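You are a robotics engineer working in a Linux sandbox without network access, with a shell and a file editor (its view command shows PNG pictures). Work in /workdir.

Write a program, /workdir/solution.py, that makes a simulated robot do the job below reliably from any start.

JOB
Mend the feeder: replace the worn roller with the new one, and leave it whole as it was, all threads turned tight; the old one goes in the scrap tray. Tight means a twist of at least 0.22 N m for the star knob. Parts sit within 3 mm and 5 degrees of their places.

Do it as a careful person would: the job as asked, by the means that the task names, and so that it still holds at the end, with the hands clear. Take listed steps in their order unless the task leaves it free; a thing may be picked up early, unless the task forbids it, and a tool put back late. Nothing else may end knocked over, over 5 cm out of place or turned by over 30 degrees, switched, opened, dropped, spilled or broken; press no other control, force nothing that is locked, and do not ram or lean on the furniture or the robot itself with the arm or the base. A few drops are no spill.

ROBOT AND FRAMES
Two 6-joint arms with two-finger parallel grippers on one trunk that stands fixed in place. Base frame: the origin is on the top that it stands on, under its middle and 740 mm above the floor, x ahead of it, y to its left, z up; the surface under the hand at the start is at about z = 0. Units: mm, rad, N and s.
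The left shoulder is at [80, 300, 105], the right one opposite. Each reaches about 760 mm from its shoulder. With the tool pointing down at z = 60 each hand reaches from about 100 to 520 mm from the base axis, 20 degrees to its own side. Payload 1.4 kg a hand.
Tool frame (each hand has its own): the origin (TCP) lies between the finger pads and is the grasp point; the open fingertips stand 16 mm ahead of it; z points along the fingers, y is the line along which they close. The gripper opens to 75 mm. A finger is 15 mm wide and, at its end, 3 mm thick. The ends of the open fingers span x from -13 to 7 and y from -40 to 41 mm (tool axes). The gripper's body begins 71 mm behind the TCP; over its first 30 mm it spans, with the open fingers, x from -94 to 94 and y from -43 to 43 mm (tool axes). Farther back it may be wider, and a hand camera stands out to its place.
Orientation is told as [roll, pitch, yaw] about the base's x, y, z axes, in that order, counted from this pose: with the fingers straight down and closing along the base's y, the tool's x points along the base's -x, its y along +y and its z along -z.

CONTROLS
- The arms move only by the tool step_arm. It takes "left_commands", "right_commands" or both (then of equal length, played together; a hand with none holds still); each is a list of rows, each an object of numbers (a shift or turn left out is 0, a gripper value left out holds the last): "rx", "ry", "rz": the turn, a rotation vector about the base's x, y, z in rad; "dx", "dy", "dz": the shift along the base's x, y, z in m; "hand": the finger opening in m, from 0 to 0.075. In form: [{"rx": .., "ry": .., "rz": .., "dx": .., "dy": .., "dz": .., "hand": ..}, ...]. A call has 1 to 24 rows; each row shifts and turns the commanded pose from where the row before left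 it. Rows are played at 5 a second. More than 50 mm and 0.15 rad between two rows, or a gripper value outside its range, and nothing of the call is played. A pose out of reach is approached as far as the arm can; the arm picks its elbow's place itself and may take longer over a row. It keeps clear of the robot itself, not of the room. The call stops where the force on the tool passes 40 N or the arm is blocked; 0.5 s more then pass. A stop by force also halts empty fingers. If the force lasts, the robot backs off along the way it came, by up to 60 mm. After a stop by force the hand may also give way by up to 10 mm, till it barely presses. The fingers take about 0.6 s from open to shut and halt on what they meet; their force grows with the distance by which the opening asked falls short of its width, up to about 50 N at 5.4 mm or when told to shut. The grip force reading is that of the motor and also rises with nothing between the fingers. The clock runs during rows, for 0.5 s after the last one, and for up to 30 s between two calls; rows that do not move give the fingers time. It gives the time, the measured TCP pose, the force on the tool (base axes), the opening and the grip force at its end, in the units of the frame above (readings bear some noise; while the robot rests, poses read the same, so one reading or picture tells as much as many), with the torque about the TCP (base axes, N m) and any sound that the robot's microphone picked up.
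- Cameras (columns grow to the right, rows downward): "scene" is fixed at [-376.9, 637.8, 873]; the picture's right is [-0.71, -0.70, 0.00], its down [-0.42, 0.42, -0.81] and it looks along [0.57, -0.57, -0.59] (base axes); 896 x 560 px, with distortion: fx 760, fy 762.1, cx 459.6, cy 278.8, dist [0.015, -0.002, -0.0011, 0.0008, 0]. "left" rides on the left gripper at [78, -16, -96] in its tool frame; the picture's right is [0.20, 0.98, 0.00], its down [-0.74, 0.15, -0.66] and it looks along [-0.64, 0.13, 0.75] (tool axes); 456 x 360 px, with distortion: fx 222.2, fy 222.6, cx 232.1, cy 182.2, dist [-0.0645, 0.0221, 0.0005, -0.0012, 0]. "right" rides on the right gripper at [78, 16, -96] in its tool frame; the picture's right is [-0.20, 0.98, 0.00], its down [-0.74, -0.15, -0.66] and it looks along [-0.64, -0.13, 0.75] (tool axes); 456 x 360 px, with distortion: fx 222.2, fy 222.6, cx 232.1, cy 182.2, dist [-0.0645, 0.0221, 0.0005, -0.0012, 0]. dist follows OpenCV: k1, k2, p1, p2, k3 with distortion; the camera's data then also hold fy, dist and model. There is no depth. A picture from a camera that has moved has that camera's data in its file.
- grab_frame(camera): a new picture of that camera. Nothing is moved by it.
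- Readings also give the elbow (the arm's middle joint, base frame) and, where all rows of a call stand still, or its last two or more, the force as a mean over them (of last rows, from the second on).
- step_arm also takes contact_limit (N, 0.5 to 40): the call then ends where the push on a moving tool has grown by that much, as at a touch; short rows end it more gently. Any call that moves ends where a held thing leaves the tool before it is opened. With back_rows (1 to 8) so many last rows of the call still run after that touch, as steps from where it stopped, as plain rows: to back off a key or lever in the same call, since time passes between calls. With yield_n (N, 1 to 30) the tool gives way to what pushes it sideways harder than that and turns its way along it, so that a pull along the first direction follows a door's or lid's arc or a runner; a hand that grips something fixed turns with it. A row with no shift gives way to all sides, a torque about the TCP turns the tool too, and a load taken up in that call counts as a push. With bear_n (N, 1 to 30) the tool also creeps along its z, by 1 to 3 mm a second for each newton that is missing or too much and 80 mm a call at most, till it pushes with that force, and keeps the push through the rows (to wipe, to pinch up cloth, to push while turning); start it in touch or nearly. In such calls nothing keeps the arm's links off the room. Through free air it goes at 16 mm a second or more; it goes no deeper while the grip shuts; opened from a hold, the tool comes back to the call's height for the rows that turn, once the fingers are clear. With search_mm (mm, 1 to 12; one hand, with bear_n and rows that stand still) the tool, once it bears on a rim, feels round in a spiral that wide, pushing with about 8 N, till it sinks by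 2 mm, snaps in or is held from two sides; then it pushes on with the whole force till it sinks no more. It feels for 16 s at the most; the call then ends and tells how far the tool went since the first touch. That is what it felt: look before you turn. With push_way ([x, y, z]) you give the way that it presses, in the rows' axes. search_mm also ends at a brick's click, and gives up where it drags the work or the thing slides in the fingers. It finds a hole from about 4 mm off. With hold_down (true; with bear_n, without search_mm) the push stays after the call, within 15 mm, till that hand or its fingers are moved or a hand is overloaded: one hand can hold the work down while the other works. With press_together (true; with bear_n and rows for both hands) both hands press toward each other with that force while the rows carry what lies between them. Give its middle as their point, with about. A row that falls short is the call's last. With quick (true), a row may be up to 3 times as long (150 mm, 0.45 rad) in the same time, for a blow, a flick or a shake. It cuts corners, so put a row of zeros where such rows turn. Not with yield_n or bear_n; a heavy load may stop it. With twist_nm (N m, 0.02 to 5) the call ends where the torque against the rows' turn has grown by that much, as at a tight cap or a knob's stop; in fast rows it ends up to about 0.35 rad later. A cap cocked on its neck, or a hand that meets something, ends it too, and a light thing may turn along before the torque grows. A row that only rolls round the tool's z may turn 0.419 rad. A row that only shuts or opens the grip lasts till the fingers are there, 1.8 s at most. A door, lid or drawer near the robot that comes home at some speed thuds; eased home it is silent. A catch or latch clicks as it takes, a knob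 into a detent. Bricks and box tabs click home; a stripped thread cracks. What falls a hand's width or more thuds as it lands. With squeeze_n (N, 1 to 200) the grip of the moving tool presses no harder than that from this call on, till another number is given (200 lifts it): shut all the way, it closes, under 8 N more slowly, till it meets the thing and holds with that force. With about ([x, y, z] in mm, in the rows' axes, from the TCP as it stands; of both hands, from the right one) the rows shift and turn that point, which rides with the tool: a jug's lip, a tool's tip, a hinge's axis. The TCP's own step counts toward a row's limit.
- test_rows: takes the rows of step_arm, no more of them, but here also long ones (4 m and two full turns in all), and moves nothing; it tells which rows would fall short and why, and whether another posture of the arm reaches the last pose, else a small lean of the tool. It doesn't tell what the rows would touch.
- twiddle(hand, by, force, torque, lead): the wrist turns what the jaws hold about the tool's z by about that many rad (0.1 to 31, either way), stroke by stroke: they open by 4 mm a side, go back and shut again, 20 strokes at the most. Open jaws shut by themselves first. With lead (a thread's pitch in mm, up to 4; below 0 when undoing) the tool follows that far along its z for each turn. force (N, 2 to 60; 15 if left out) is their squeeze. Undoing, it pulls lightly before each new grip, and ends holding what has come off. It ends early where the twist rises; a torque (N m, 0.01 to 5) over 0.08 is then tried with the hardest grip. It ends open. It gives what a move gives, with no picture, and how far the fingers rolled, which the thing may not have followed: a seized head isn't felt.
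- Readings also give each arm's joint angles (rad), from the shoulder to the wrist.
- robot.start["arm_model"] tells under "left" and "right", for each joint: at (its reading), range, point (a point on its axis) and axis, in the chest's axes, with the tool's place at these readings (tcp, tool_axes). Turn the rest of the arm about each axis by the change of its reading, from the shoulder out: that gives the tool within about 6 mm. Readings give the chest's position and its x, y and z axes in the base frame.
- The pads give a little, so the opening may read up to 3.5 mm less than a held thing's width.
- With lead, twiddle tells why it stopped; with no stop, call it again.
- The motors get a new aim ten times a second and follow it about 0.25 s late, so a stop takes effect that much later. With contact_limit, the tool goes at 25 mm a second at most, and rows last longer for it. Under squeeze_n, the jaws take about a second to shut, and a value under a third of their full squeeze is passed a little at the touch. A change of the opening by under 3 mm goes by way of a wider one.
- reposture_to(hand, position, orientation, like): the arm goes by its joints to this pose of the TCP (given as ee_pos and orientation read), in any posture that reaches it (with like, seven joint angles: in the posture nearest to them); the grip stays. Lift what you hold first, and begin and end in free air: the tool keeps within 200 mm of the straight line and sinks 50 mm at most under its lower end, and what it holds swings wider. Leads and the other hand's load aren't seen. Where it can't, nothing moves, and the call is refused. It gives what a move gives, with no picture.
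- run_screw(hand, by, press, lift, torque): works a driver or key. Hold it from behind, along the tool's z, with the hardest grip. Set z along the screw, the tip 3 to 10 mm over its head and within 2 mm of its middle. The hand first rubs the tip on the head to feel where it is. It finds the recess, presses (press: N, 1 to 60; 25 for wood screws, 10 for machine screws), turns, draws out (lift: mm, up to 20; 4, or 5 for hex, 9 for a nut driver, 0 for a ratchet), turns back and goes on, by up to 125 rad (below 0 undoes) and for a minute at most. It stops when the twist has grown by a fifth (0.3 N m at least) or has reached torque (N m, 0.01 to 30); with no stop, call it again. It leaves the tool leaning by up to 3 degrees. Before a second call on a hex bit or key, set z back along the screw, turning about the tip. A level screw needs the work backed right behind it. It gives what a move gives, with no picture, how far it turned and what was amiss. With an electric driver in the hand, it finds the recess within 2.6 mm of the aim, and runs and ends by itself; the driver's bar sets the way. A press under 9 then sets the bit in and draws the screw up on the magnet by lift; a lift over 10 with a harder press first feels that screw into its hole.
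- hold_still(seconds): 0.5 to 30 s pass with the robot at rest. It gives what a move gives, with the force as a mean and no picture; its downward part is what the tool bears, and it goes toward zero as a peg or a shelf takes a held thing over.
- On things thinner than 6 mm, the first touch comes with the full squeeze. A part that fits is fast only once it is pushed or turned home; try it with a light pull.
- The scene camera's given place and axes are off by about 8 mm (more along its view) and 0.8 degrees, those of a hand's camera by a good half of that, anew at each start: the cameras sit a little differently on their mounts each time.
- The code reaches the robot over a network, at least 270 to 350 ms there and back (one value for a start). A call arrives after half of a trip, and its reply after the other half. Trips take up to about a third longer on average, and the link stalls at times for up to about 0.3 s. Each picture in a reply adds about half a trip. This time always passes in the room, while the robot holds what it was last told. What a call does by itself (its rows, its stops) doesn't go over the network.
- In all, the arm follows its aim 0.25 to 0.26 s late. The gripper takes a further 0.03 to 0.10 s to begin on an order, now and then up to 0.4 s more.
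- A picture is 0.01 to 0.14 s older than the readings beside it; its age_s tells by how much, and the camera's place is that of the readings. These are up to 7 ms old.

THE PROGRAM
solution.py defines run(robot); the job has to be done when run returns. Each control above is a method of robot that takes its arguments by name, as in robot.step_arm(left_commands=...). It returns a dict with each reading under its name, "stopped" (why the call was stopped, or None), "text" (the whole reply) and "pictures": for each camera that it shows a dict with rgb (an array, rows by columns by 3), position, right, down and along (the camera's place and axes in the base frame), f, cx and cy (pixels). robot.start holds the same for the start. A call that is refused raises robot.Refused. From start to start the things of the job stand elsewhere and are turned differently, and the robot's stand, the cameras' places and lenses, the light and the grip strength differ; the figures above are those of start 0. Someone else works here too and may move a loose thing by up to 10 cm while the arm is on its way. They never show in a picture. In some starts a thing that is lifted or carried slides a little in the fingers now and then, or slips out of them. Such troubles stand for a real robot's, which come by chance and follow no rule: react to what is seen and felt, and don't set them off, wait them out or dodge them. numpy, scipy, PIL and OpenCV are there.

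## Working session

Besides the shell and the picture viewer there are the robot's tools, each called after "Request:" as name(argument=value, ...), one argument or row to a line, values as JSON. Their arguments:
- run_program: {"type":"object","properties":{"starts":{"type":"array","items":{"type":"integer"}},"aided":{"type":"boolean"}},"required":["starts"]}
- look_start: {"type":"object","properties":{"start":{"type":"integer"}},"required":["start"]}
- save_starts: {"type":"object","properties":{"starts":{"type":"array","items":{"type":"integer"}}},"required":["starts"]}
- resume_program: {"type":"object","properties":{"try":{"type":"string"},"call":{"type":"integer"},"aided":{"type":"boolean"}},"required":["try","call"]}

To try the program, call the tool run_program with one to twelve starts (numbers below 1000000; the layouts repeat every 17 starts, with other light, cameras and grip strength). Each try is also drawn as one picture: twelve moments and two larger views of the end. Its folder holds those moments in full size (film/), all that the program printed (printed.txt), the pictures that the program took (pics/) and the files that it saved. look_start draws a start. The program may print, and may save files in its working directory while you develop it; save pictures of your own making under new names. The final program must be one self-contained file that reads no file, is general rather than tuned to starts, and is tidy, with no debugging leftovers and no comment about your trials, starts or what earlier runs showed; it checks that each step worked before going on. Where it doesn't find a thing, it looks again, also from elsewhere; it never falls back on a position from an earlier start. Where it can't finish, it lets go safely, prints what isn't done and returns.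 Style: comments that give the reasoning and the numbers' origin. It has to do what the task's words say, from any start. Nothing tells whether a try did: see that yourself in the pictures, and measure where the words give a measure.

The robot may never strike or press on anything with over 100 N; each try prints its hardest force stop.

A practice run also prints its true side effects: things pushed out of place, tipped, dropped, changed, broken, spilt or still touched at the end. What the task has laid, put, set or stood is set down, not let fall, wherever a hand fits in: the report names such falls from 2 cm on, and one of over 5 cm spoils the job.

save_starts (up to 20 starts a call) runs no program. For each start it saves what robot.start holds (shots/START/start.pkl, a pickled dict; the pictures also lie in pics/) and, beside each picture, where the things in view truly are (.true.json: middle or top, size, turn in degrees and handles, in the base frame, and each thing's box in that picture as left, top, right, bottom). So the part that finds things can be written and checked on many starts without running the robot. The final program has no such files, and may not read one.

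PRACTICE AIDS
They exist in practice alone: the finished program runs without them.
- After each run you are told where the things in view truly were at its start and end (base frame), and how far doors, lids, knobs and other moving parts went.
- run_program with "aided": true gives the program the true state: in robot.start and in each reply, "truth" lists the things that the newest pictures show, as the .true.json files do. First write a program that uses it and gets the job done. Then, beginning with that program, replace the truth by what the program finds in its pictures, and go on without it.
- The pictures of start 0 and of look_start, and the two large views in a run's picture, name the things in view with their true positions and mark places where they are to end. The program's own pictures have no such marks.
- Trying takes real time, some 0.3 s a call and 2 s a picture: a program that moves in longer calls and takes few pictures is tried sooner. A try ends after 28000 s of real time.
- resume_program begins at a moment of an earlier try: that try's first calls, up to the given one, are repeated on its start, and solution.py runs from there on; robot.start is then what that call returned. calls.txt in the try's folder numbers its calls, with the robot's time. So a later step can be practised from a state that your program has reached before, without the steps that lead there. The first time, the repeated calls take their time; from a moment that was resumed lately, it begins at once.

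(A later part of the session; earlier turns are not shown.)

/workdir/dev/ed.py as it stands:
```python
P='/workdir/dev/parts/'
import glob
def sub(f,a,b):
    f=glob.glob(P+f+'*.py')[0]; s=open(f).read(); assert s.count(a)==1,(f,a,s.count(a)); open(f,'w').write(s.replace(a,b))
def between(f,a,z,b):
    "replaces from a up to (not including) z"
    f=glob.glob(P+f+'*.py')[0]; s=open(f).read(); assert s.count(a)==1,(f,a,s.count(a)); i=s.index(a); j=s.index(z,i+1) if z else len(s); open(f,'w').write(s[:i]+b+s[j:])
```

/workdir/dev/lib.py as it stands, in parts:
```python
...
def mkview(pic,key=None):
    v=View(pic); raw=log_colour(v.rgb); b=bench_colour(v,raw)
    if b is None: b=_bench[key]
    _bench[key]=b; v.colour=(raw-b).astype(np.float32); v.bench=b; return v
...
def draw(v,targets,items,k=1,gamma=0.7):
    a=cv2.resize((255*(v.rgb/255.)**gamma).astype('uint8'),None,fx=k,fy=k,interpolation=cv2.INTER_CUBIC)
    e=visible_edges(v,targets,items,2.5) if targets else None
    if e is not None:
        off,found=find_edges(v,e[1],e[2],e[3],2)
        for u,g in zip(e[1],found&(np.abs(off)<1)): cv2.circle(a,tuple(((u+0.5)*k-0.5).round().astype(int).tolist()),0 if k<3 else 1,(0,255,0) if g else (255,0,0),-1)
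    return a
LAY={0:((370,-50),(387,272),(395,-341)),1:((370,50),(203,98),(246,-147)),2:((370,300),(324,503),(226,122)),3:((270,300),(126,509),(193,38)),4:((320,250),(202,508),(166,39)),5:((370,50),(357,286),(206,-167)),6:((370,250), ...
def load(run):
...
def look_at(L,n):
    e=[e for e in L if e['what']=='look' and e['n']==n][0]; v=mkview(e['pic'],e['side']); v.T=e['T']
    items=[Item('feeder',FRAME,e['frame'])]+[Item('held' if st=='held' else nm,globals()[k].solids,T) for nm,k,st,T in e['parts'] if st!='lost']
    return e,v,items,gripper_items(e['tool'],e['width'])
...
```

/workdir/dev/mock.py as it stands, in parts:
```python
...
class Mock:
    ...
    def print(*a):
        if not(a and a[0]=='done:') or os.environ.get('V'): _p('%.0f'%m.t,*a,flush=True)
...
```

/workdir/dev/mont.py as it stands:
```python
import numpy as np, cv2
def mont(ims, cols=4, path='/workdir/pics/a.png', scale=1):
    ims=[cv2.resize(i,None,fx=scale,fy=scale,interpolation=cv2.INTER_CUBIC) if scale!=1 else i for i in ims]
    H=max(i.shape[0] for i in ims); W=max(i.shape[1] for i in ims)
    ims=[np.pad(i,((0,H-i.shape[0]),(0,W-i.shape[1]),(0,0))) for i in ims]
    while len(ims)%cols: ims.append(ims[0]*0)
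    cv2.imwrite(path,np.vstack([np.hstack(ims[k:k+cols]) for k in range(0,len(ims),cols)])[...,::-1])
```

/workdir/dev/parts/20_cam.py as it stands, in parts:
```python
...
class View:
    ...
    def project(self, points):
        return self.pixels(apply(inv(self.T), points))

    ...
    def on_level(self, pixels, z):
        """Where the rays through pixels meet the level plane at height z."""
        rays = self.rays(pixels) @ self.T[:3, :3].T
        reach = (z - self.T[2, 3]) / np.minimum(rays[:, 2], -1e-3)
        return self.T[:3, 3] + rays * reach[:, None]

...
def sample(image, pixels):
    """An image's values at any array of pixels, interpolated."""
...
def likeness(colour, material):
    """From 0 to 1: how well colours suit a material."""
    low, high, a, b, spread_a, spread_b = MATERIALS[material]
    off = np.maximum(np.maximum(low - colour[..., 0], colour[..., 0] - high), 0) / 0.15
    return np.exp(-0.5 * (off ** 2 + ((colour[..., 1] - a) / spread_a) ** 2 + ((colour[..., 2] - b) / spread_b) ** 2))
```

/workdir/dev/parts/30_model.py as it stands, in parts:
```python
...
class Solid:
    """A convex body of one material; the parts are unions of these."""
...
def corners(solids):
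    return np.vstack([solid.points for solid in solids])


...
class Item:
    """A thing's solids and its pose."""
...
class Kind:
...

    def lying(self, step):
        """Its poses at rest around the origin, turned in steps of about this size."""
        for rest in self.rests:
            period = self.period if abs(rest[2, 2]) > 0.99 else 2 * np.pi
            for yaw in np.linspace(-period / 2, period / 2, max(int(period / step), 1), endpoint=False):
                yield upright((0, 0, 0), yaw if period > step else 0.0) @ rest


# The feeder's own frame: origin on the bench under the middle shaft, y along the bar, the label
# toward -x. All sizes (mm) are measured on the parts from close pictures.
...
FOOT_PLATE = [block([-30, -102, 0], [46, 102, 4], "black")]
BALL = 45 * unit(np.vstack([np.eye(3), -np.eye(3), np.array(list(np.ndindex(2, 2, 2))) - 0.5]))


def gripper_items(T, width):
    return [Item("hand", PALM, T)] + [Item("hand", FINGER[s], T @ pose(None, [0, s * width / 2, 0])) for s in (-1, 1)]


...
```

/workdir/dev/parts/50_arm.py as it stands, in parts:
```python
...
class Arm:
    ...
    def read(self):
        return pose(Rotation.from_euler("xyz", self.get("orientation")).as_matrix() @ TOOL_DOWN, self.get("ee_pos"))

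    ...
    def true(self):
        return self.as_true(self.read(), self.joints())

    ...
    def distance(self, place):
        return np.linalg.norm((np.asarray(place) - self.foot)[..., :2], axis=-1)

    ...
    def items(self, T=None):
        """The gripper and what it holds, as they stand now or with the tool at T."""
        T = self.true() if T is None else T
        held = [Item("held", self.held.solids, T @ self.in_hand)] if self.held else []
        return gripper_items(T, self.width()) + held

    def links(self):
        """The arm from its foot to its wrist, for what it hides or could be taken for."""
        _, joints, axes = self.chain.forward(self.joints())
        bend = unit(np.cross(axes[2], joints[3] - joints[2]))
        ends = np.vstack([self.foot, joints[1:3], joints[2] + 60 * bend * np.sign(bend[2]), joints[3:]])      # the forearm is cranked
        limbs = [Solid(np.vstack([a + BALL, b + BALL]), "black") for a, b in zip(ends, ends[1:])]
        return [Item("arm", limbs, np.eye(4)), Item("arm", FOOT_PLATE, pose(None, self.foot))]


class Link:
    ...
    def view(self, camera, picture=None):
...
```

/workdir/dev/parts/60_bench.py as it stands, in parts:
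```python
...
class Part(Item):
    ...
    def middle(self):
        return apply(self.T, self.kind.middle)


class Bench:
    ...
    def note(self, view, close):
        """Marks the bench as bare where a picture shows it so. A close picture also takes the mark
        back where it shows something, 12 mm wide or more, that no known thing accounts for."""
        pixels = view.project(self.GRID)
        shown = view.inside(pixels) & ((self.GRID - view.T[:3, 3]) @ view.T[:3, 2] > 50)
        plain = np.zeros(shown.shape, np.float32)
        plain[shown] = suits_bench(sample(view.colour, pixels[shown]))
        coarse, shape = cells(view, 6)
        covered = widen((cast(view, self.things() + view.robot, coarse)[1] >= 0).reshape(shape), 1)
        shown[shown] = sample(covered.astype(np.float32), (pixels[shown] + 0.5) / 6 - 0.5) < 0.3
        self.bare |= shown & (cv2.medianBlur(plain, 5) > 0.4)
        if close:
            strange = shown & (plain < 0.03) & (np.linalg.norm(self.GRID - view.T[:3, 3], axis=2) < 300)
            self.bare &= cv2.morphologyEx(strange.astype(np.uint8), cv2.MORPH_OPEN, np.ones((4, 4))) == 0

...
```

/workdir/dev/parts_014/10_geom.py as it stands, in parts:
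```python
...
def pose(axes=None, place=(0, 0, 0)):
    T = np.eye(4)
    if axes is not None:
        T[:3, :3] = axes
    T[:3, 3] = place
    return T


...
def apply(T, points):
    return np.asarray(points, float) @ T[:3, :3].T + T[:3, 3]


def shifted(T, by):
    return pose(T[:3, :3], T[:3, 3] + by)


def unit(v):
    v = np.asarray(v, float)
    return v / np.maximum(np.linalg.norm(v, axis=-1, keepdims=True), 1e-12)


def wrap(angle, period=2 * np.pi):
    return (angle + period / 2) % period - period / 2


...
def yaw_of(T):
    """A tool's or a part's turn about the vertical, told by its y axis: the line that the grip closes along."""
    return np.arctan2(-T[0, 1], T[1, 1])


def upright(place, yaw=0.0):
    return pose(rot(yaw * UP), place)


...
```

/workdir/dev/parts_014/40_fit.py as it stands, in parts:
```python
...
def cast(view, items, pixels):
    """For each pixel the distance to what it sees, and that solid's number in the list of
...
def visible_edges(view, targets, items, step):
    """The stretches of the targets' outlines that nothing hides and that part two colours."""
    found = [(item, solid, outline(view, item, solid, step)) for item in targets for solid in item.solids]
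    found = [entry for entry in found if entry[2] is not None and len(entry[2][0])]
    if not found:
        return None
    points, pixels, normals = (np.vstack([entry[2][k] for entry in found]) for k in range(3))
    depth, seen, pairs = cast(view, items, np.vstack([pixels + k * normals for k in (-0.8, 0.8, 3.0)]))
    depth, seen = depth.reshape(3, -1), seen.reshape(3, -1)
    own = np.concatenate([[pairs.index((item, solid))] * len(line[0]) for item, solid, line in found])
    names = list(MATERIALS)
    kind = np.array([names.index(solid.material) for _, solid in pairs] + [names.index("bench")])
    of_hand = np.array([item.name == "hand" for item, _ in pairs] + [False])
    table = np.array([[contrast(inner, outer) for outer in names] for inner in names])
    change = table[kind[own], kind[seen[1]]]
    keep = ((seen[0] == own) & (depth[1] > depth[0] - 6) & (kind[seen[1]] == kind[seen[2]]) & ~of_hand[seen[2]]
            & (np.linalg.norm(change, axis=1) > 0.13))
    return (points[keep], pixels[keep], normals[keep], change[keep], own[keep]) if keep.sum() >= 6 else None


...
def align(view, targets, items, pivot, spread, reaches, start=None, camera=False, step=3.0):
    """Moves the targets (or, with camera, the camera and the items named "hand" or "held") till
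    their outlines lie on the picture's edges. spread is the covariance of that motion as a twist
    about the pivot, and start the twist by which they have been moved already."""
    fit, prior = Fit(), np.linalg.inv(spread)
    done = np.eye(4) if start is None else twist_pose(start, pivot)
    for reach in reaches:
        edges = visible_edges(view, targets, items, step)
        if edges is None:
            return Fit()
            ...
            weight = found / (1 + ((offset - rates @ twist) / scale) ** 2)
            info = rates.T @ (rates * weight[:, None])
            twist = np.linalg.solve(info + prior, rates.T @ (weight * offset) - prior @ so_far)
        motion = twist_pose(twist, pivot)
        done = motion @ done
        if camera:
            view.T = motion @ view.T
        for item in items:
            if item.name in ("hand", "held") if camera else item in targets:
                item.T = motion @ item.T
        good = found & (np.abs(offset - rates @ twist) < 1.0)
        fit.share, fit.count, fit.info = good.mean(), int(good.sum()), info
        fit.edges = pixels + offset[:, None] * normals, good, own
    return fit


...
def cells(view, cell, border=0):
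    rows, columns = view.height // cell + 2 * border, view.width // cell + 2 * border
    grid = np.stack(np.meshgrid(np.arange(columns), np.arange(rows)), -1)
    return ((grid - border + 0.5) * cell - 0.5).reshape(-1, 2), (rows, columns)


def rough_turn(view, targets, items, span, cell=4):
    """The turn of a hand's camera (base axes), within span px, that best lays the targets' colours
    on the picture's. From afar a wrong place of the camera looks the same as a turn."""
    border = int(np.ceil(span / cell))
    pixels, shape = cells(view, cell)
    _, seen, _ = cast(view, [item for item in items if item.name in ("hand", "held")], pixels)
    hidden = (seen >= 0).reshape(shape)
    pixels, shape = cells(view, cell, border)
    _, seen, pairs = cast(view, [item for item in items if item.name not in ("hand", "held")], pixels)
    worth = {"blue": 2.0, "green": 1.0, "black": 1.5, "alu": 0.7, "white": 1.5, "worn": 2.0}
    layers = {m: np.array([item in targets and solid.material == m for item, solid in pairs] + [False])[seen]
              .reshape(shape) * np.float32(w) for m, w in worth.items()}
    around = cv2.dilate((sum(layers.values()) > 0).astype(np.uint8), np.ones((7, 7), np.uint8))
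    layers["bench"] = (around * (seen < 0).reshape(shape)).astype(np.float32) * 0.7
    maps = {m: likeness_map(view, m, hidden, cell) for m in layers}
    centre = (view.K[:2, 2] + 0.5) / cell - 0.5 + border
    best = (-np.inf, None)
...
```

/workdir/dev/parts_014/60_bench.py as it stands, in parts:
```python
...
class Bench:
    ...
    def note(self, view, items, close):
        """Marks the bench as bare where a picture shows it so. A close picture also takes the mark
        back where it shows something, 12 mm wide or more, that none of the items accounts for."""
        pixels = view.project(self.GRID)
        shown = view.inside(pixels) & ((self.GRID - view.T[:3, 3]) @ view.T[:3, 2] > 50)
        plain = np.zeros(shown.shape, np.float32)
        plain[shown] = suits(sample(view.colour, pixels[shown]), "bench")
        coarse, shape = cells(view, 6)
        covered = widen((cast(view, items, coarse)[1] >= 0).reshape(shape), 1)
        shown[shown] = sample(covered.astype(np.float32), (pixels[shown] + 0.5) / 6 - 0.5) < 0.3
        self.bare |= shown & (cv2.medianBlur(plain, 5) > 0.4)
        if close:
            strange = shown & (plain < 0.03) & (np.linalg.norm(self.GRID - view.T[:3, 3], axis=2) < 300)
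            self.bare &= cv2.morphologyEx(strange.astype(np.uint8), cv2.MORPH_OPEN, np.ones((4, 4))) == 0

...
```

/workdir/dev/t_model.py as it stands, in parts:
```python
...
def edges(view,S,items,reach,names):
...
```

```bash
cd /workdir; cp -r dev/parts dev/parts_015; cat > dev/parts/45_find.py <<'EOF'


# ---------------------------------------------------------------- finding things by colour and shape

def suits(colour, material):
    """From 0 to 1; full where a colour is within one and a half spreads of the material's."""
    value = np.minimum(likeness(colour, material) / 0.3, 1).astype(np.float32)
    return np.maximum(value, suits(colour, "shade")) if material == "bench" else value


def materials_seen(view, items, pixels):
    """For each pixel the material that it should show, and how far away. The robot has many colours."""
    depth, seen, pairs = cast(view, items, pixels.reshape(-1, 2))
    names = ["robot" if item.name in RIDING else solid.material for item, solid in pairs] + ["bench"]
    return np.array(names)[seen].reshape(pixels.shape[:-1]), depth.reshape(pixels.shape[:-1])


def widen(mask, by):
    return cv2.dilate(mask.astype(np.uint8), cv2.getStructuringElement(cv2.MORPH_ELLIPSE, (2 * by + 1,) * 2)) > 0


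def accounted_for(colour, known, slack):
    """Where a known thing, give or take some cells, explains the colour."""
    result = widen(known == "robot", slack)
    for material in set(known.flat) - {"robot", "bench"}:
        result |= widen(known == material, slack) & (suits(colour, material) > 0.5)
    return result


def patches(view, kind, others, levels):
    """Places on the levels where the picture shows a patch of the kind's colour that is about large
    enough, and that none of the known things accounts for. For each level, the likeliest come first."""
    pixels, shape = cells(view, 2)
    coarse, coarse_shape = cells(view, 6)
    known = materials_seen(view, others, coarse.reshape(coarse_shape + (2,)))[0]
    known = known[np.ix_(*(np.minimum(np.arange(n) // 3, most - 1) for n, most in zip(shape, coarse_shape)))]
    colour = sample(view.colour, pixels).reshape(shape + (3,))
    mask = (suits(colour, kind.material) > 0.5) & ~accounted_for(colour, known, 3)
    for level in levels:
        places = view.on_level(pixels, level + kind.middle[2]).reshape(shape + (3,))
        near = mask & (np.abs(places[..., 0] - 280) < 380) & (np.abs(places[..., 1]) < 800)
        count, labels = cv2.connectedComponents(cv2.morphologyEx(near.astype(np.uint8), cv2.MORPH_OPEN, np.ones((2, 2))))
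        area = (2 * np.linalg.norm(places - view.T[:3, 3], axis=2) / view.K[0, 0]) ** 2
        sums = [np.bincount(labels.ravel(), (area * value).ravel(), count)[1:] for value in (1, *places.transpose(2, 0, 1))]
        share = sums[0] / np.prod(np.sort(kind.size)[1:])
        for k in [k for k in np.argsort(np.abs(np.log(share))) if 0.06 < share[k] < 6][:5]:
            yield np.array([sums[1][k] / sums[0][k], sums[2][k] / sums[0][k], level])


class Patch:
    """The picture laid flat around a place, at a kind's mid height, to be compared with its shape."""

    def __init__(self, view, kind, others, place, span):
        self.view, self.kind, self.place = view, kind, place
        self.cell = np.clip(kind.size.max() / 28, 1.2, 4.5)
        centre = place + kind.middle
        slant = np.linalg.norm((view.T[:3, 3] - centre)[:2]) / max(view.T[2, 3] - centre[2], 1)
        half = int((np.hypot(*kind.size[:2]) / 2 + kind.size[2] * min(slant, 2) * 0.7) / self.cell) + 6
        self.free = int(span / self.cell)
        self.window = np.s_[self.free:self.free + 2 * half + 1, self.free:self.free + 2 * half + 1]
        steps = np.arange(-half - self.free, half + self.free + 1) * self.cell
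        points = centre + np.dstack([*np.meshgrid(steps, steps), np.zeros((len(steps),) * 2)])
        self.pixels = view.project(points)
        known, self.depth = materials_seen(view, others, self.pixels)
        self.covered = self.depth < np.linalg.norm(points - view.T[:3, 3], axis=2) - kind.size[2] / 2
        colour = sample(view.colour, self.pixels)
        self.suits = {m: suits(colour, m) for m in {solid.material for solid in kind.solids}}
        own = self.suits[kind.material]
        self.suits["bench"] = np.where(known == "bench", suits(colour, "bench"), 1 - own)
        # What would look the same without the thing tells nothing.
        self.telling = view.inside(self.pixels) & ~widen(known == "robot", 2) & ~(accounted_for(colour, known, 2) & (own > 0.5))

    def layers(self, T):
        """Where each material shows with the thing at T ("bench" is a rim around it), and how far away."""
        seen, depth = materials_seen(self.view, [Item("", self.kind.solids, T)], self.pixels[self.window])
        layers = {m: seen == m for m in self.suits}
        layers["bench"] = widen(seen != "bench", 5) & ~widen(seen != "bench", 1)
        return layers, depth

    def slide(self, lying):
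        """Slides the shape over the picture; gives the best score and the pose there."""
        weight = self.telling & ~self.covered
        score = sum(cv2.matchTemplate((self.suits[m] - 0.45) * weight, layer.astype(np.float32), cv2.TM_CCORR)
                    for m, layer in self.layers(shifted(lying, self.place))[0].items())
        _, top, _, at = cv2.minMaxLoc(score)
        return top, shifted(lying, self.place + np.r_[np.subtract(at, self.free) * self.cell, 0])


def judge(view, kind, T, others):
    """For a thing that should be at T: the share of it in sight, and how much of that, and of a rim
    around it, has the right colour."""
    patch = Patch(view, kind, others, np.r_[apply(T, kind.middle)[:2], apply(T, kind.skin)[:, 2].min()], 0)
    layers, depth = patch.layers(T)
    right = sum(patch.suits[m] * layer for m, layer in layers.items())
    rim = layers.pop("bench") & patch.telling
    whole = np.any(list(layers.values()), axis=0)
    inside = whole & patch.telling & (depth < patch.depth + 1)
    if not inside.any() or not rim.any():
        return 0.0, 0.0
    return inside.sum() / whole.sum(), right[inside].mean() * right[rim].mean()


def refine(view, item, others, reaches=(6, 4, 3, 2), shift=5.0, rise=1.0, turn=0.15, tilt=0.002):
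    """Fits a thing at rest to the picture's edges; the keywords tell how far off it may be."""
    spread = np.diag(np.array([shift, shift, rise, tilt, tilt, turn]) ** 2)
    pivot = apply(item.T, corners(item.solids)).mean(0)
    return align(view, [item], others + [item], pivot, spread, reaches, step=2.0)


def guesses(view, kind, others, place, rests):
    """For each way of lying, the pose near a place that suits the picture best, if it suits it at all."""
    size = kind.size.max()
    patch = Patch(view, kind, others, place, 0.6 * size)
    for rest in rests:
        # With this step of turn the ends are 6 mm off at the most.
        _, T = max(map(patch.slide, kind.lying(rest, np.clip(24 / size, 0.12, 0.3))), key=lambda found: found[0])
        sight, match = judge(view, kind, T, others)
        if sight > 0.25 and match > 0.1:
            yield match, T


def find_whole_feeder(view):
    """The feeder's pose, or None. A camera that looks at a flat angle, and is tilted by a degree, puts
    the bench 25 mm too high or low and the feeder 80 mm off. So the feeder's height is left free, and
    its size tells the distance. A match of 0.15 lets an arm hide half of it."""
    found = [guess for place in patches(view, FEEDER, view.robot, (0, -25, 25, -50, 50))
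             for guess in guesses(view, FEEDER, view.robot, place, FEEDER.rests)]
    best = (0.15, None)
    for _, T in sorted(found, key=lambda guess: -guess[0])[:3]:
        item = Item("", FEEDER.solids, T)
        refine(view, item, view.robot, (10, 6, 4, 3, 2, 2), shift=40, rise=15, tilt=0.01)
        best = max(best, *((judge(view, FEEDER, pose_, view.robot)[1] - abs(pose_[2, 3]) / 1000, pose_) for pose_ in (item.T, T)),
                   key=lambda guess: guess[0])
    return best[1]
EOF
cat > /tmp/e1.py <<'EOF'
exec(open('/workdir/dev/ed.py').read())
between('30','    def lying(self, step):','# The feeder\'s own frame','''    def lying(self, rest, step):
        """Its poses in one of its rests around the origin, turned in steps of about this size."""
        period = self.period if abs(rest[2, 2]) > 0.99 else 2 * np.pi
        for yaw in np.linspace(-period / 2, period / 2, max(int(period / step), 1), endpoint=False):
            yield upright((0, 0, 0), yaw if period > step else 0.0) @ rest


''')
sub('30','''    return [Item("hand", PALM, T)] + [Item("hand", FINGER[s], T @ pose(None, [0, s * width / 2, 0])) for s in (-1, 1)]''',
'''    return [Item("robot", PALM, T)] + [Item("robot", FINGER[s], T @ pose(None, [0, s * width / 2, 0])) for s in (-1, 1)]''')
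sub('30','''def gripper_items(''','''RIDING = ("robot", "held")      # the names of the items that move with a hand's camera


def gripper_items(''')
sub('30','''BALL = 45 * unit(np.vstack([np.eye(3), -np.eye(3), np.array(list(np.ndindex(2, 2, 2))) - 0.5]))


RIDING''','''BALL = 45 * unit(np.vstack([np.eye(3), -np.eye(3), np.array(list(np.ndindex(2, 2, 2))) - 0.5]))
RIDING''')
sub('40','item.name == "hand" for','item.name == "robot" for')
sub('40','the items named "hand" or "held")','the items that ride with it)')
sub('40','if item.name in ("hand", "held") if camera','if item.name in RIDING if camera')
sub('40','if item.name in ("hand", "held")], pixels)','if item.name in RIDING], pixels)')
sub('40','if item.name not in ("hand", "held")], pixels)','if item.name not in RIDING], pixels)')
sub('50','[Item("arm", limbs, np.eye(4)), Item("arm", FOOT_PLATE','[Item("robot", limbs, np.eye(4)), Item("robot", FOOT_PLATE')
sub('60','suits_bench(sample(view.colour, pixels[shown]))','suits(sample(view.colour, pixels[shown]), "bench")')
EOF
python3 /tmp/e1.py
cat > /tmp/t.py <<'EOF'
exec(open('/workdir/dev/lib.py').read())
import os
def one(tag,st,pic,rep,lay):
    class K: reading=st
    arms=[Arm(K,h) for h in('left','right')]; K.reading=rep
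    v=mkview(pic); v.robot=[i for a in arms for i in a.links()+a.items()]
    t=time.time(); T=find_whole_feeder(v)
    print(tag,None if T is None else (T[:3,3]-[*LAY[lay][0],0],round(np.degrees(wrap(yaw_of(T),np.pi)),1),np.round(judge(v,FEEDER,T,v.robot),2)),'cam',v.T[:3,3].round(),'%.1fs'%(time.time()-t))
for run in sorted(os.listdir('/workdir/runs')):
    if run<'013': continue
    L=load(run); e=[e for e in L if e['what']=='call']; k=[i for i,c in enumerate(e) if 'scene' in c['reply'].get('pictures',{})][0]
    one(run,L[0]['start'],e[k]['reply']['pictures']['scene'],e[k-1]['reply'],int(run.split('start')[1])%17)
for k in sorted(map(int,os.listdir('/workdir/shots'))):
    st=pickle.load(open(f'/workdir/shots/{k}/start.pkl','rb')); one(k,st,st['pictures']['scene'],st,k%17)
EOF
python3 /tmp/t.py
```

```text
013_start0 (array([-8.59,  2.9 , 19.61]), np.float64(0.7), array([0.62, 0.7 ])) cam [-377.  638.  873.] 8.6s
013_start1 (array([ 3.33, -6.81,  2.04]), np.float64(-0.3), array([0.67, 0.81])) cam [-227. -483.  750.] 18.2s
013_start3 (array([ 194.3 , -277.78,  -50.  ]), np.float64(-90.0), array([1.  , 0.31])) cam [-444. -373.  749.] 7.4s
013_start6 (array([-2.82,  6.67,  6.91]), np.float64(-0.0), array([0.44, 0.49])) cam [-256. 1179.  542.] 4.6s
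014_start19 (array([-52.46,  23.26,   0.  ]), np.float64(6.9), array([0.91, 0.41])) cam [-348.  713.  388.] 5.8s
014_start21 (array([-12.35,  -0.82,   2.54]), np.float64(-0.1), array([1.  , 0.76])) cam [-248. -467.  762.] 6.5s
014_start22 (array([-6.32, 15.29, -4.23]), np.float64(0.9), array([0.64, 0.62])) cam [-640.  639.  603.] 4.3s
014_start24 (array([-5.58,  4.06,  7.49]), np.float64(-0.4), array([0.85, 0.5 ])) cam [-204. -436.  700.] 12.0s
015_start25 (array([12.8 , 36.62,  1.22]), np.float64(1.7), array([0.9 , 0.43])) cam [-591.  935.  514.] 10.4s
015_start26 (array([ 7.89, -7.9 , -0.23]), np.float64(0.3), array([0.92, 0.53])) cam [-371.  827.  345.] 6.0s
015_start27 (array([ -0.78, -11.84,  -5.14]), np.float64(-0.0), array([1.  , 0.91])) cam [  89. -162. 1010.] 16.1s
015_start28 (array([ 0.59,  8.85, 42.46]), np.float64(0.3), array([1.  , 0.49])) cam [-597. -776.  476.] 6.3s
0 (array([-9.93,  4.31, 21.15]), np.float64(0.8), array([0.98, 0.68])) cam [-377.  638.  873.] 11.7s
1 (array([ 3.4 , -6.66,  1.72]), np.float64(-0.2), array([1.  , 0.73])) cam [-227. -483.  750.] 14.6s
2 (array([-20.64,   9.38,   1.92]), np.float64(1.1), array([1.  , 0.69])) cam [-220. -521.  560.] 7.9s
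3 (array([ 194.7 , -278.38,  -50.  ]), np.float64(-90.0), array([1.  , 0.31])) cam [-444. -373.  749.] 8.1s
4 (array([14.31,  2.52, 12.55]), np.float64(-0.3), array([1.  , 0.31])) cam [-452. -309.  707.] 10.2s
5 (array([ 6.65,  2.62, -6.28]), np.float64(-0.0), array([1.  , 0.88])) cam [122. -40. 998.] 14.3s
6 (array([-4.19,  9.12,  8.34]), np.float64(0.1), array([0.96, 0.5 ])) cam [-256. 1179.  542.] 5.9s
7 (array([33.71,  4.2 , -7.64]), np.float64(-0.9), array([1.  , 0.46])) cam [-228. -450.  650.] 18.6s
8 (array([-16.65,   2.65,  -6.5 ]), np.float64(-0.5), array([0.96, 0.33])) cam [-504. 1012.  505.] 6.1s
9 (array([ 9.  , 17.79,  1.67]), np.float64(0.6), array([1.  , 0.56])) cam [-553. 1080.  559.] 10.6s
10 (array([-2.67, -4.46, -4.82]), np.float64(-0.3), array([1.  , 0.68])) cam [-19. 811. 385.] 19.9s
11 (array([11.29, -4.66, -8.72]), np.float64(-0.6), array([0.95, 0.78])) cam [-311. -416.  689.] 8.7s
12 (array([0.36, 3.75, 3.57]), np.float64(0.1), array([1.  , 0.46])) cam [-437. -495.  406.] 5.4s
13 (array([-5.63, 10.81,  9.06]), np.float64(0.2), array([0.99, 0.72])) cam [-122. -569.  738.] 12.2s
14 (array([9.32, 8.62, 0.  ]), np.float64(0.0), array([1.  , 0.78])) cam [  59. -124. 1002.] 14.4s
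15 (array([ 2.09, -4.78,  9.48]), np.float64(-0.3), array([0.76, 0.89])) cam [-174.  326. 1363.] 12.7s
16 (array([-0.05, -1.11, -6.37]), np.float64(0.1), array([0.99, 0.61])) cam [-331. -394.  685.] 12.9s
```

```bash
cd /workdir; cat > /tmp/t.py <<'EOF'
exec(open('/workdir/dev/lib.py').read())
ims=[]
for run in ['013_start3','014_start19']:
    L=load(run); e=[e for e in L if e['what']=='call']; k=[i for i,c in enumerate(e) if 'scene' in c['reply'].get('pictures',{})][0]; lay=int(run.split('start')[1])%17
    class K: reading=L[0]['start']
    arms=[Arm(K,h) for h in('left','right')]; K.reading=e[k-1]['reply']
    v=mkview(e[k]['reply']['pictures']['scene']); v.robot=[i for a in arms for i in a.links()+a.items()]
    for place in patches(v,FEEDER,v.robot,(0,-25,25,-50,50)):
        for m,T in guesses(v,FEEDER,v.robot,place,FEEDER.rests):
            it=Item('',FEEDER.solids,T); f=refine(v,it,v.robot,(10,6,4,3,2,2),shift=40,rise=15,tilt=0.01)
            print(run,place.round(),'%.2f'%m,T[:3,3]-[*LAY[lay][0],0],round(np.degrees(yaw_of(T))),'->',it.T[:3,3]-[*LAY[lay][0],0],np.round(judge(v,FEEDER,it.T,v.robot),2),'%.2f %d'%(f.share,f.count))
    it=Item('',FEEDER.solids,find_whole_feeder(v)); a=draw(v,[it],[it]+v.robot)
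    px,shape=cells(v,1); seen=cast(v,v.robot,px)[1].reshape(shape)>=0; a[seen]=a[seen]//2+[60,0,0]; ims.append(a)
mont(ims,2,scale=0.9)
EOF
python3 /tmp/t.py
```

```text
013_start3 [407. 105.   0.] 0.15 [ 28.89 -24.48   0.  ] 0 -> [ 16.71 -12.42   8.18] [1.   0.23] 0.37 214
013_start3 [438. 122. -25.] 0.24 [ 172.35 -290.63  -25.  ] -90 -> [ 184.13 -276.97  -34.48] [1.   0.25] 0.04 10
013_start3 [376.  87.  25.] 0.16 [  2.44 -41.83  25.  ] 0 -> [ 14.31 -14.24  10.63] [1.   0.23] 0.52 290
013_start3 [281. 195. -50.] 0.28 [ 181.91 -276.1   -50.  ] 83 -> [ 199.02 -287.15  -50.1 ] [1.   0.29] 0.04 11
013_start3 [469. 139. -50.] 0.31 [ 194.3  -277.78  -50.  ] -90 -> [ 196.4  -279.99  -45.7 ] [1.   0.28] 0.05 13
013_start3 [345.  70.  50.] 0.17 [-24.02 -59.18  50.  ] 0 -> [ 13.98 -14.54  10.97] [1.   0.23] 0.52 291
014_start19 [214. 391.   0.] 0.41 [-52.46  23.26   0.  ] 7 -> [ -5.76  -4.92 -22.19] [0.89 0.32] 0.59 324
014_start19 [257. 366. -25.] 0.30 [ 17.61 -19.43 -25.  ] 0 -> [ -5.13  -5.33 -22.5 ] [0.89 0.32] 0.60 324
014_start19 [171. 415.  25.] 0.32 [-100.03   52.45   25.  ] 7 -> [ -6.1   -4.71 -22.03] [0.89 0.32] 0.59 324
014_start19 [300. 341. -50.] 0.28 [ 60.68 -44.12 -50.  ] -7 -> [ -4.63  -5.66 -22.77] [0.89 0.32] 0.60 325
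014_start19 [128. 440.  50.] 0.25 [-143.1    99.63   50.  ] 0 -> [-90.7   67.58  30.37] [0.87 0.26] 0.18 181
```

View /workdir/pics/a.png

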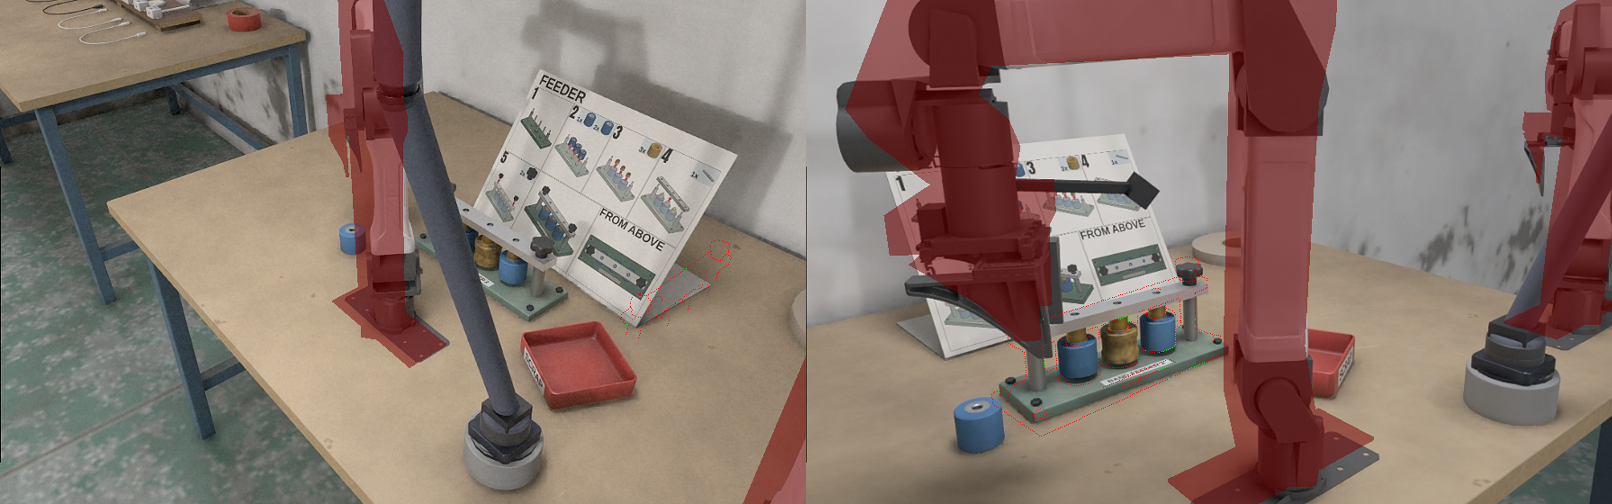

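```bash
cd /workdir; cat > /tmp/e1.py <<'EOF'
exec(open('/workdir/dev/ed.py').read())
between('45','def find_whole_feeder(view):',None,'''def feeder_in(view, levels):
    """The feeder's pose in a picture, or None. A camera that looks at a flat angle, and is tilted by a
    degree, puts the bench 25 mm too high or low and the feeder 80 mm off. So the feeder's height is left
    free, and its size tells the distance. Half of it may be hidden; a false match has a tenth of the edges."""
    best = (40, None)
    for place in patches(view, FEEDER, view.robot, levels):
        for T in guesses(view, FEEDER, view.robot, place, 0.1):
            item = Item("", FEEDER.solids, T)
            fit = refine(view, item, view.robot, (10, 8, 6, 4, 3, 2, 2), shift=40, rise=15, tilt=0.01)
            if fit.share > 0.3 and fit.count > best[0]:
                best = fit.count, item.T
            if fit.share > 0.55 and fit.count > 150:
                return item.T
    return best[1]
''')
sub('45','def guesses(view, kind, others, place, rests):','def guesses(view, kind, others, place, least):')
sub('45','    for rest in rests:','    for rest in kind.rests:')
sub('45','''match > 0.1:
            yield match, T''','''match > least:
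            yield T''')
sub('50','''        return [Item("robot", limbs''','''        limbs.append(Solid((self.true() @ self.mount)[:3, 3] + BALL / 2, "black"))
        return [Item("robot", limbs''')
sub('50','"""The arm from its foot to its wrist, for','"""The arm from its foot to its wrist, and its camera, for')
EOF
python3 /tmp/e1.py
cat > /tmp/t.py <<'EOF'
exec(open('/workdir/dev/lib.py').read())
import os
def one(tag,st,pic,rep,lay):
    class K: reading=st
    arms=[Arm(K,h) for h in('left','right')]; K.reading=rep
    v=mkview(pic); v.robot=[i for a in arms for i in a.links()+a.items()]
    t=time.time(); T=feeder_in(v,(0,-30,30))
    print(tag,None if T is None else (T[:3,3]-[*LAY[lay][0],0],round(np.degrees(wrap(yaw_of(T),np.pi)),1),np.round(judge(v,FEEDER,T,v.robot),2)),'%.1fs'%(time.time()-t))
for run in sorted(os.listdir('/workdir/runs')):
    if run<'013': continue
    L=load(run); e=[e for e in L if e['what']=='call']; k=[i for i,c in enumerate(e) if 'scene' in c['reply'].get('pictures',{})][0]
    one(run,L[0]['start'],e[k]['reply']['pictures']['scene'],e[k-1]['reply'],int(run.split('start')[1])%17)
for k in sorted(map(int,os.listdir('/workdir/shots'))):
    st=pickle.load(open(f'/workdir/shots/{k}/start.pkl','rb')); one(k,st,st['pictures']['scene'],st,k%17)
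L=load('015_start28')
for e in L:
    if e['what']=='look':
        _,v,items,hand=look_at(L,e['n']); v.robot=hand; t=time.time(); T=feeder_in(v,(0,)); print(e['n'],None if T is None else (T[:3,3],np.degrees(yaw_of(T))),time.time()-t)
EOF
python3 /tmp/t.py 2>&1 | sed 's/array//g; s/np.float64//g'
```

```text
013_start0 (([-8.59,  2.89, 19.6 ]), (0.7), ([0.62, 0.7 ])) 1.2s
013_start1 (([ 3.37, -6.77,  1.98]), (-0.3), ([0.67, 0.81])) 3.1s
013_start3 (([ 14.72, -13.85,  10.23]), (-0.8), ([1.  , 0.23])) 5.6s
013_start6 (([-2.84,  6.65,  6.91]), (-0.0), ([0.44, 0.49])) 1.6s
014_start19 (([ -5.78,  -4.91, -22.18]), (-0.0), ([0.89, 0.32])) 1.6s
014_start21 (([-12.16,  -0.57,   2.27]), (-0.1), ([1.  , 0.76])) 1.2s
014_start22 (([-3.43, 13.5 , -5.85]), (0.7), ([0.64, 0.62])) 1.3s
014_start24 (([-5.36,  4.28,  7.2 ]), (-0.4), ([0.85, 0.5 ])) 1.1s
015_start25 (([12.9 , 36.55,  1.16]), (1.7), ([0.9 , 0.43])) 2.9s
015_start26 (([ 8.01, -7.99, -0.29]), (0.3), ([0.92, 0.53])) 1.5s
015_start27 (([ -0.78, -11.84,  -5.16]), (-0.0), ([1.  , 0.91])) 3.0s
015_start28 (([ 1.61,  9.95, 42.03]), (0.3), ([1.  , 0.49])) 1.4s
0 (([-9.54,  3.87, 20.65]), (0.7), ([0.98, 0.68])) 1.0s
1 (([ 3.38, -6.69,  1.77]), (-0.2), ([1.  , 0.73])) 2.1s
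2 (([-20.6 ,   9.44,   1.88]), (1.1), ([1.  , 0.69])) 1.3s
3 (([ 15.29, -13.84,   9.92]), (-0.9), ([0.98, 0.21])) 5.4s
4 (([14.51,  2.69, 12.37]), (-0.3), ([1.  , 0.31])) 1.1s
5 (([ 6.73,  2.62, -6.6 ]), (-0.0), ([1.  , 0.89])) 3.7s
6 (([-3.83,  8.53,  8.03]), (0.1), ([0.96, 0.5 ])) 1.3s
7 (([33.71,  4.2 , -7.64]), (-0.9), ([1.  , 0.45])) 2.4s
8 (([-15.64,   1.73,  -7.07]), (-0.5), ([0.96, 0.32])) 1.4s
9 (([ 9.  , 17.78,  1.67]), (0.6), ([1.  , 0.56])) 1.5s
10 (([-2.65, -4.5 , -4.83]), (-0.3), ([1.  , 0.68])) 2.8s
11 (([11.59, -4.36, -9.05]), (-0.6), ([0.95, 0.77])) 1.1s
12 (([0.32, 3.72, 3.58]), (0.1), ([1.  , 0.46])) 1.4s
13 (([-5.26, 11.46,  8.43]), (0.2), ([0.99, 0.71])) 2.3s
14 (([ 18.93,  10.61, -25.25]), (-0.4), ([1.  , 0.47])) 3.2s
15 (([ 2.04, -4.76,  9.59]), (-0.3), ([0.76, 0.89])) 2.2s
16 (([ 1.41,  0.21, -7.71]), (0.2), ([0.99, 0.6 ])) 1.1s
11 None 1.9433507919311523
13 (([ 54.43, 843.87,   7.29]), (-90.01916915306482)) 2.3567302227020264
15 (([311.84, 192.91,   1.23]), (2.8365761426132146)) 0.8998103141784668
17 (([316.95, 191.3 ,  -1.74]), (3.741360491700621)) 1.908219814300537
19 None 1.257866621017456
21 None 1.7274346351623535
```

Request:
save_starts(
  starts=[1000,1001,1002,1003,1004,1005,1006,1007,1008,1009,1010,1011,1012,1013,1014,1015,1016],
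)

```text
shots/1000: start.pkl, pics/000_scene.true.json, pics/000_right.true.json, pics/000_left.true.json
shots/1001: start.pkl, pics/000_scene.true.json, pics/000_right.true.json, pics/000_left.true.json
shots/1002: start.pkl, pics/000_scene.true.json, pics/000_right.true.json, pics/000_left.true.json
shots/1003: start.pkl, pics/000_scene.true.json, pics/000_right.true.json, pics/000_left.true.json
shots/1004: start.pkl, pics/000_scene.true.json, pics/000_right.true.json, pics/000_left.true.json
shots/1005: start.pkl, pics/000_scene.true.json, pics/000_right.true.json, pics/000_left.true.json
shots/1006: start.pkl, pics/000_scene.true.json, pics/000_right.true.json, pics/000_left.true.json
shots/1007: start.pkl, pics/000_scene.true.json, pics/000_right.true.json, pics/000_left.true.json
shots/1008: start.pkl, pics/000_scene.true.json, pics/000_right.true.json, pics/000_left.true.json
shots/1009: start.pkl, pics/000_scene.true.json, pics/000_right.true.json, pics/000_left.true.json
shots/1010: start.pkl, pics/000_scene.true.json, pics/000_right.true.json, pics/000_left.true.json
shots/1011: start.pkl, pics/000_scene.true.json, pics/000_right.true.json, pics/000_left.true.json
shots/1012: start.pkl, pics/000_scene.true.json, pics/000_right.true.json, pics/000_left.true.json
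shots/1013: start.pkl, pics/000_scene.true.json, pics/000_right.true.json, pics/000_left.true.json
shots/1014: start.pkl, pics/000_scene.true.json, pics/000_right.true.json, pics/000_left.true.json
shots/1015: start.pkl, pics/000_scene.true.json, pics/000_right.true.json, pics/000_left.true.json
shots/1016: start.pkl, pics/000_scene.true.json, pics/000_right.true.json, pics/000_left.true.json
```

```bash
cd /workdir; cat dev/parts/45_find.py | sed -n '100,140p'; cat > /tmp/t.py <<'EOF'
exec(open('/workdir/dev/lib.py').read())
import os
def one(tag,st,pic,rep,lay):
    class K: reading=st
    arms=[Arm(K,h) for h in('left','right')]; K.reading=rep
    v=mkview(pic); v.robot=[i for a in arms for i in a.links()+a.items()]
    t=time.time(); T=feeder_in(v,(0,-30,30))
    print(tag,None if T is None else (T[:3,3]-[*LAY[lay][0],0],round(np.degrees(wrap(yaw_of(T),np.pi)),1),np.round(judge(v,FEEDER,T,v.robot),2)),'%.1fs'%(time.time()-t))
for k in range(1000,1017):
    st=pickle.load(open(f'/workdir/shots/{k}/start.pkl','rb')); one(k,st,st['pictures']['scene'],st,k%17)
L=load('015_start28')
for e in L:
    if e['what']=='look':
        _,v,items,hand=look_at(L,e['n']); v.robot=hand; T=feeder_in(v,(0,))
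        if T is not None:
            it=Item('',FEEDER.solids,T); f=refine(v,it,hand,(2,)); print(e['n'],T[:3,3],judge(v,FEEDER,T,hand),f.share,f.count)
EOF
python3 /tmp/t.py 2>&1 | sed 's/array//g; s/np.float64//g'
```

```text
    return inside.sum() / whole.sum(), right[inside].mean() * right[rim].mean()


def refine(view, item, others, reaches=(6, 4, 3, 2), shift=5.0, rise=1.0, turn=0.15, tilt=0.002):
    """Fits a thing at rest to the picture's edges; the keywords tell how far off it may be."""
    spread = np.diag(np.array([shift, shift, rise, tilt, tilt, turn]) ** 2)
    pivot = apply(item.T, corners(item.solids)).mean(0)
    return align(view, [item], others + [item], pivot, spread, reaches, step=2.0)


def guesses(view, kind, others, place, least):
    """For each way of lying, the pose near a place that suits the picture best, if it suits it at all."""
    size = kind.size.max()
    patch = Patch(view, kind, others, place, 0.6 * size)
    for rest in kind.rests:
        # With this step of turn the ends are 6 mm off at the most.
        _, T = max(map(patch.slide, kind.lying(rest, np.clip(24 / size, 0.12, 0.3))), key=lambda found: found[0])
        sight, match = judge(view, kind, T, others)
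        if sight > 0.25 and match > least:
            yield T


def feeder_in(view, levels):
    """The feeder's pose in a picture, or None. A camera that looks at a flat angle, and is tilted by a
    degree, puts the bench 25 mm too high or low and the feeder 80 mm off. So the feeder's height is left
    free, and its size tells the distance. Half of it may be hidden; a false match has a tenth of the edges."""
    best = (40, None)
    for place in patches(view, FEEDER, view.robot, levels):
        for T in guesses(view, FEEDER, view.robot, place, 0.1):
            item = Item("", FEEDER.solids, T)
            fit = refine(view, item, view.robot, (10, 8, 6, 4, 3, 2, 2), shift=40, rise=15, tilt=0.01)
            if fit.share > 0.3 and fit.count > best[0]:
                best = fit.count, item.T
            if fit.share > 0.55 and fit.count > 150:
                return item.T
    return best[1]
1000 (([ 22.29, -17.16,  11.81]), (0.1), ([1.  , 0.87])) 1.9s
1001 (([-14.95,  11.93,   6.05]), (-0.1), ([0.99, 0.76])) 2.6s
1002 (([-12.08,  -2.56, -11.75]), (0.3), ([1.  , 0.68])) 2.5s
1003 (([  6.35, -19.16,  -6.81]), (0.0), ([1.  , 0.61])) 1.4s
1004 (([ 4.93, -0.11, 14.34]), (0.1), ([1.  , 0.88])) 2.7s
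1005 (([ 0.25,  1.15, -0.02]), (0.0), ([1. , 0.7])) 1.3s
1006 (([ 3.71, -7.07,  3.34]), (-0.2), ([1.  , 0.42])) 1.2s
1007 (([ 7.52,  0.23, -7.84]), (-0.3), ([1.  , 0.45])) 0.8s
1008 (([ 2.74, -5.29,  8.79]), (-0.4), ([1.  , 0.55])) 2.2s
1009 (([ 10.09, -14.77,  22.34]), (-0.9), ([0.9 , 0.66])) 0.9s
1010 (([1.12, 8.67, 6.34]), (0.4), ([1.  , 0.54])) 2.2s
1011 (([-4.18, 28.37,  1.75]), (0.6), ([0.99, 0.49])) 1.8s
1012 (([8.35, 2.  , 5.47]), (0.1), ([0.97, 0.55])) 1.0s
1013 (([7.64, 4.82, 3.48]), (1.1), ([0.99, 0.73])) 2.5s
1014 (([-21.17,  10.4 ,  -1.01]), (0.9), ([1.  , 0.65])) 1.4s
1015 (([11.69, -3.37,  0.57]), (0.5), ([1.  , 0.68])) 2.7s
1016 (([-18.2 ,   5.12,   6.54]), (0.3), ([1.  , 0.63])) 0.9s
13 [ 54.43 843.87   7.29] ((0.3365049895567417), np.float32(0.35455948)) 0.3191489361702128 75
15 [311.84 192.91   1.23] ((0.6433161953727506), np.float32(0.70095265)) 0.7807153965785381 502
17 [316.95 191.3   -1.74] ((0.2857142857142857), np.float32(0.9283835)) 0.6811145510835913 220
```

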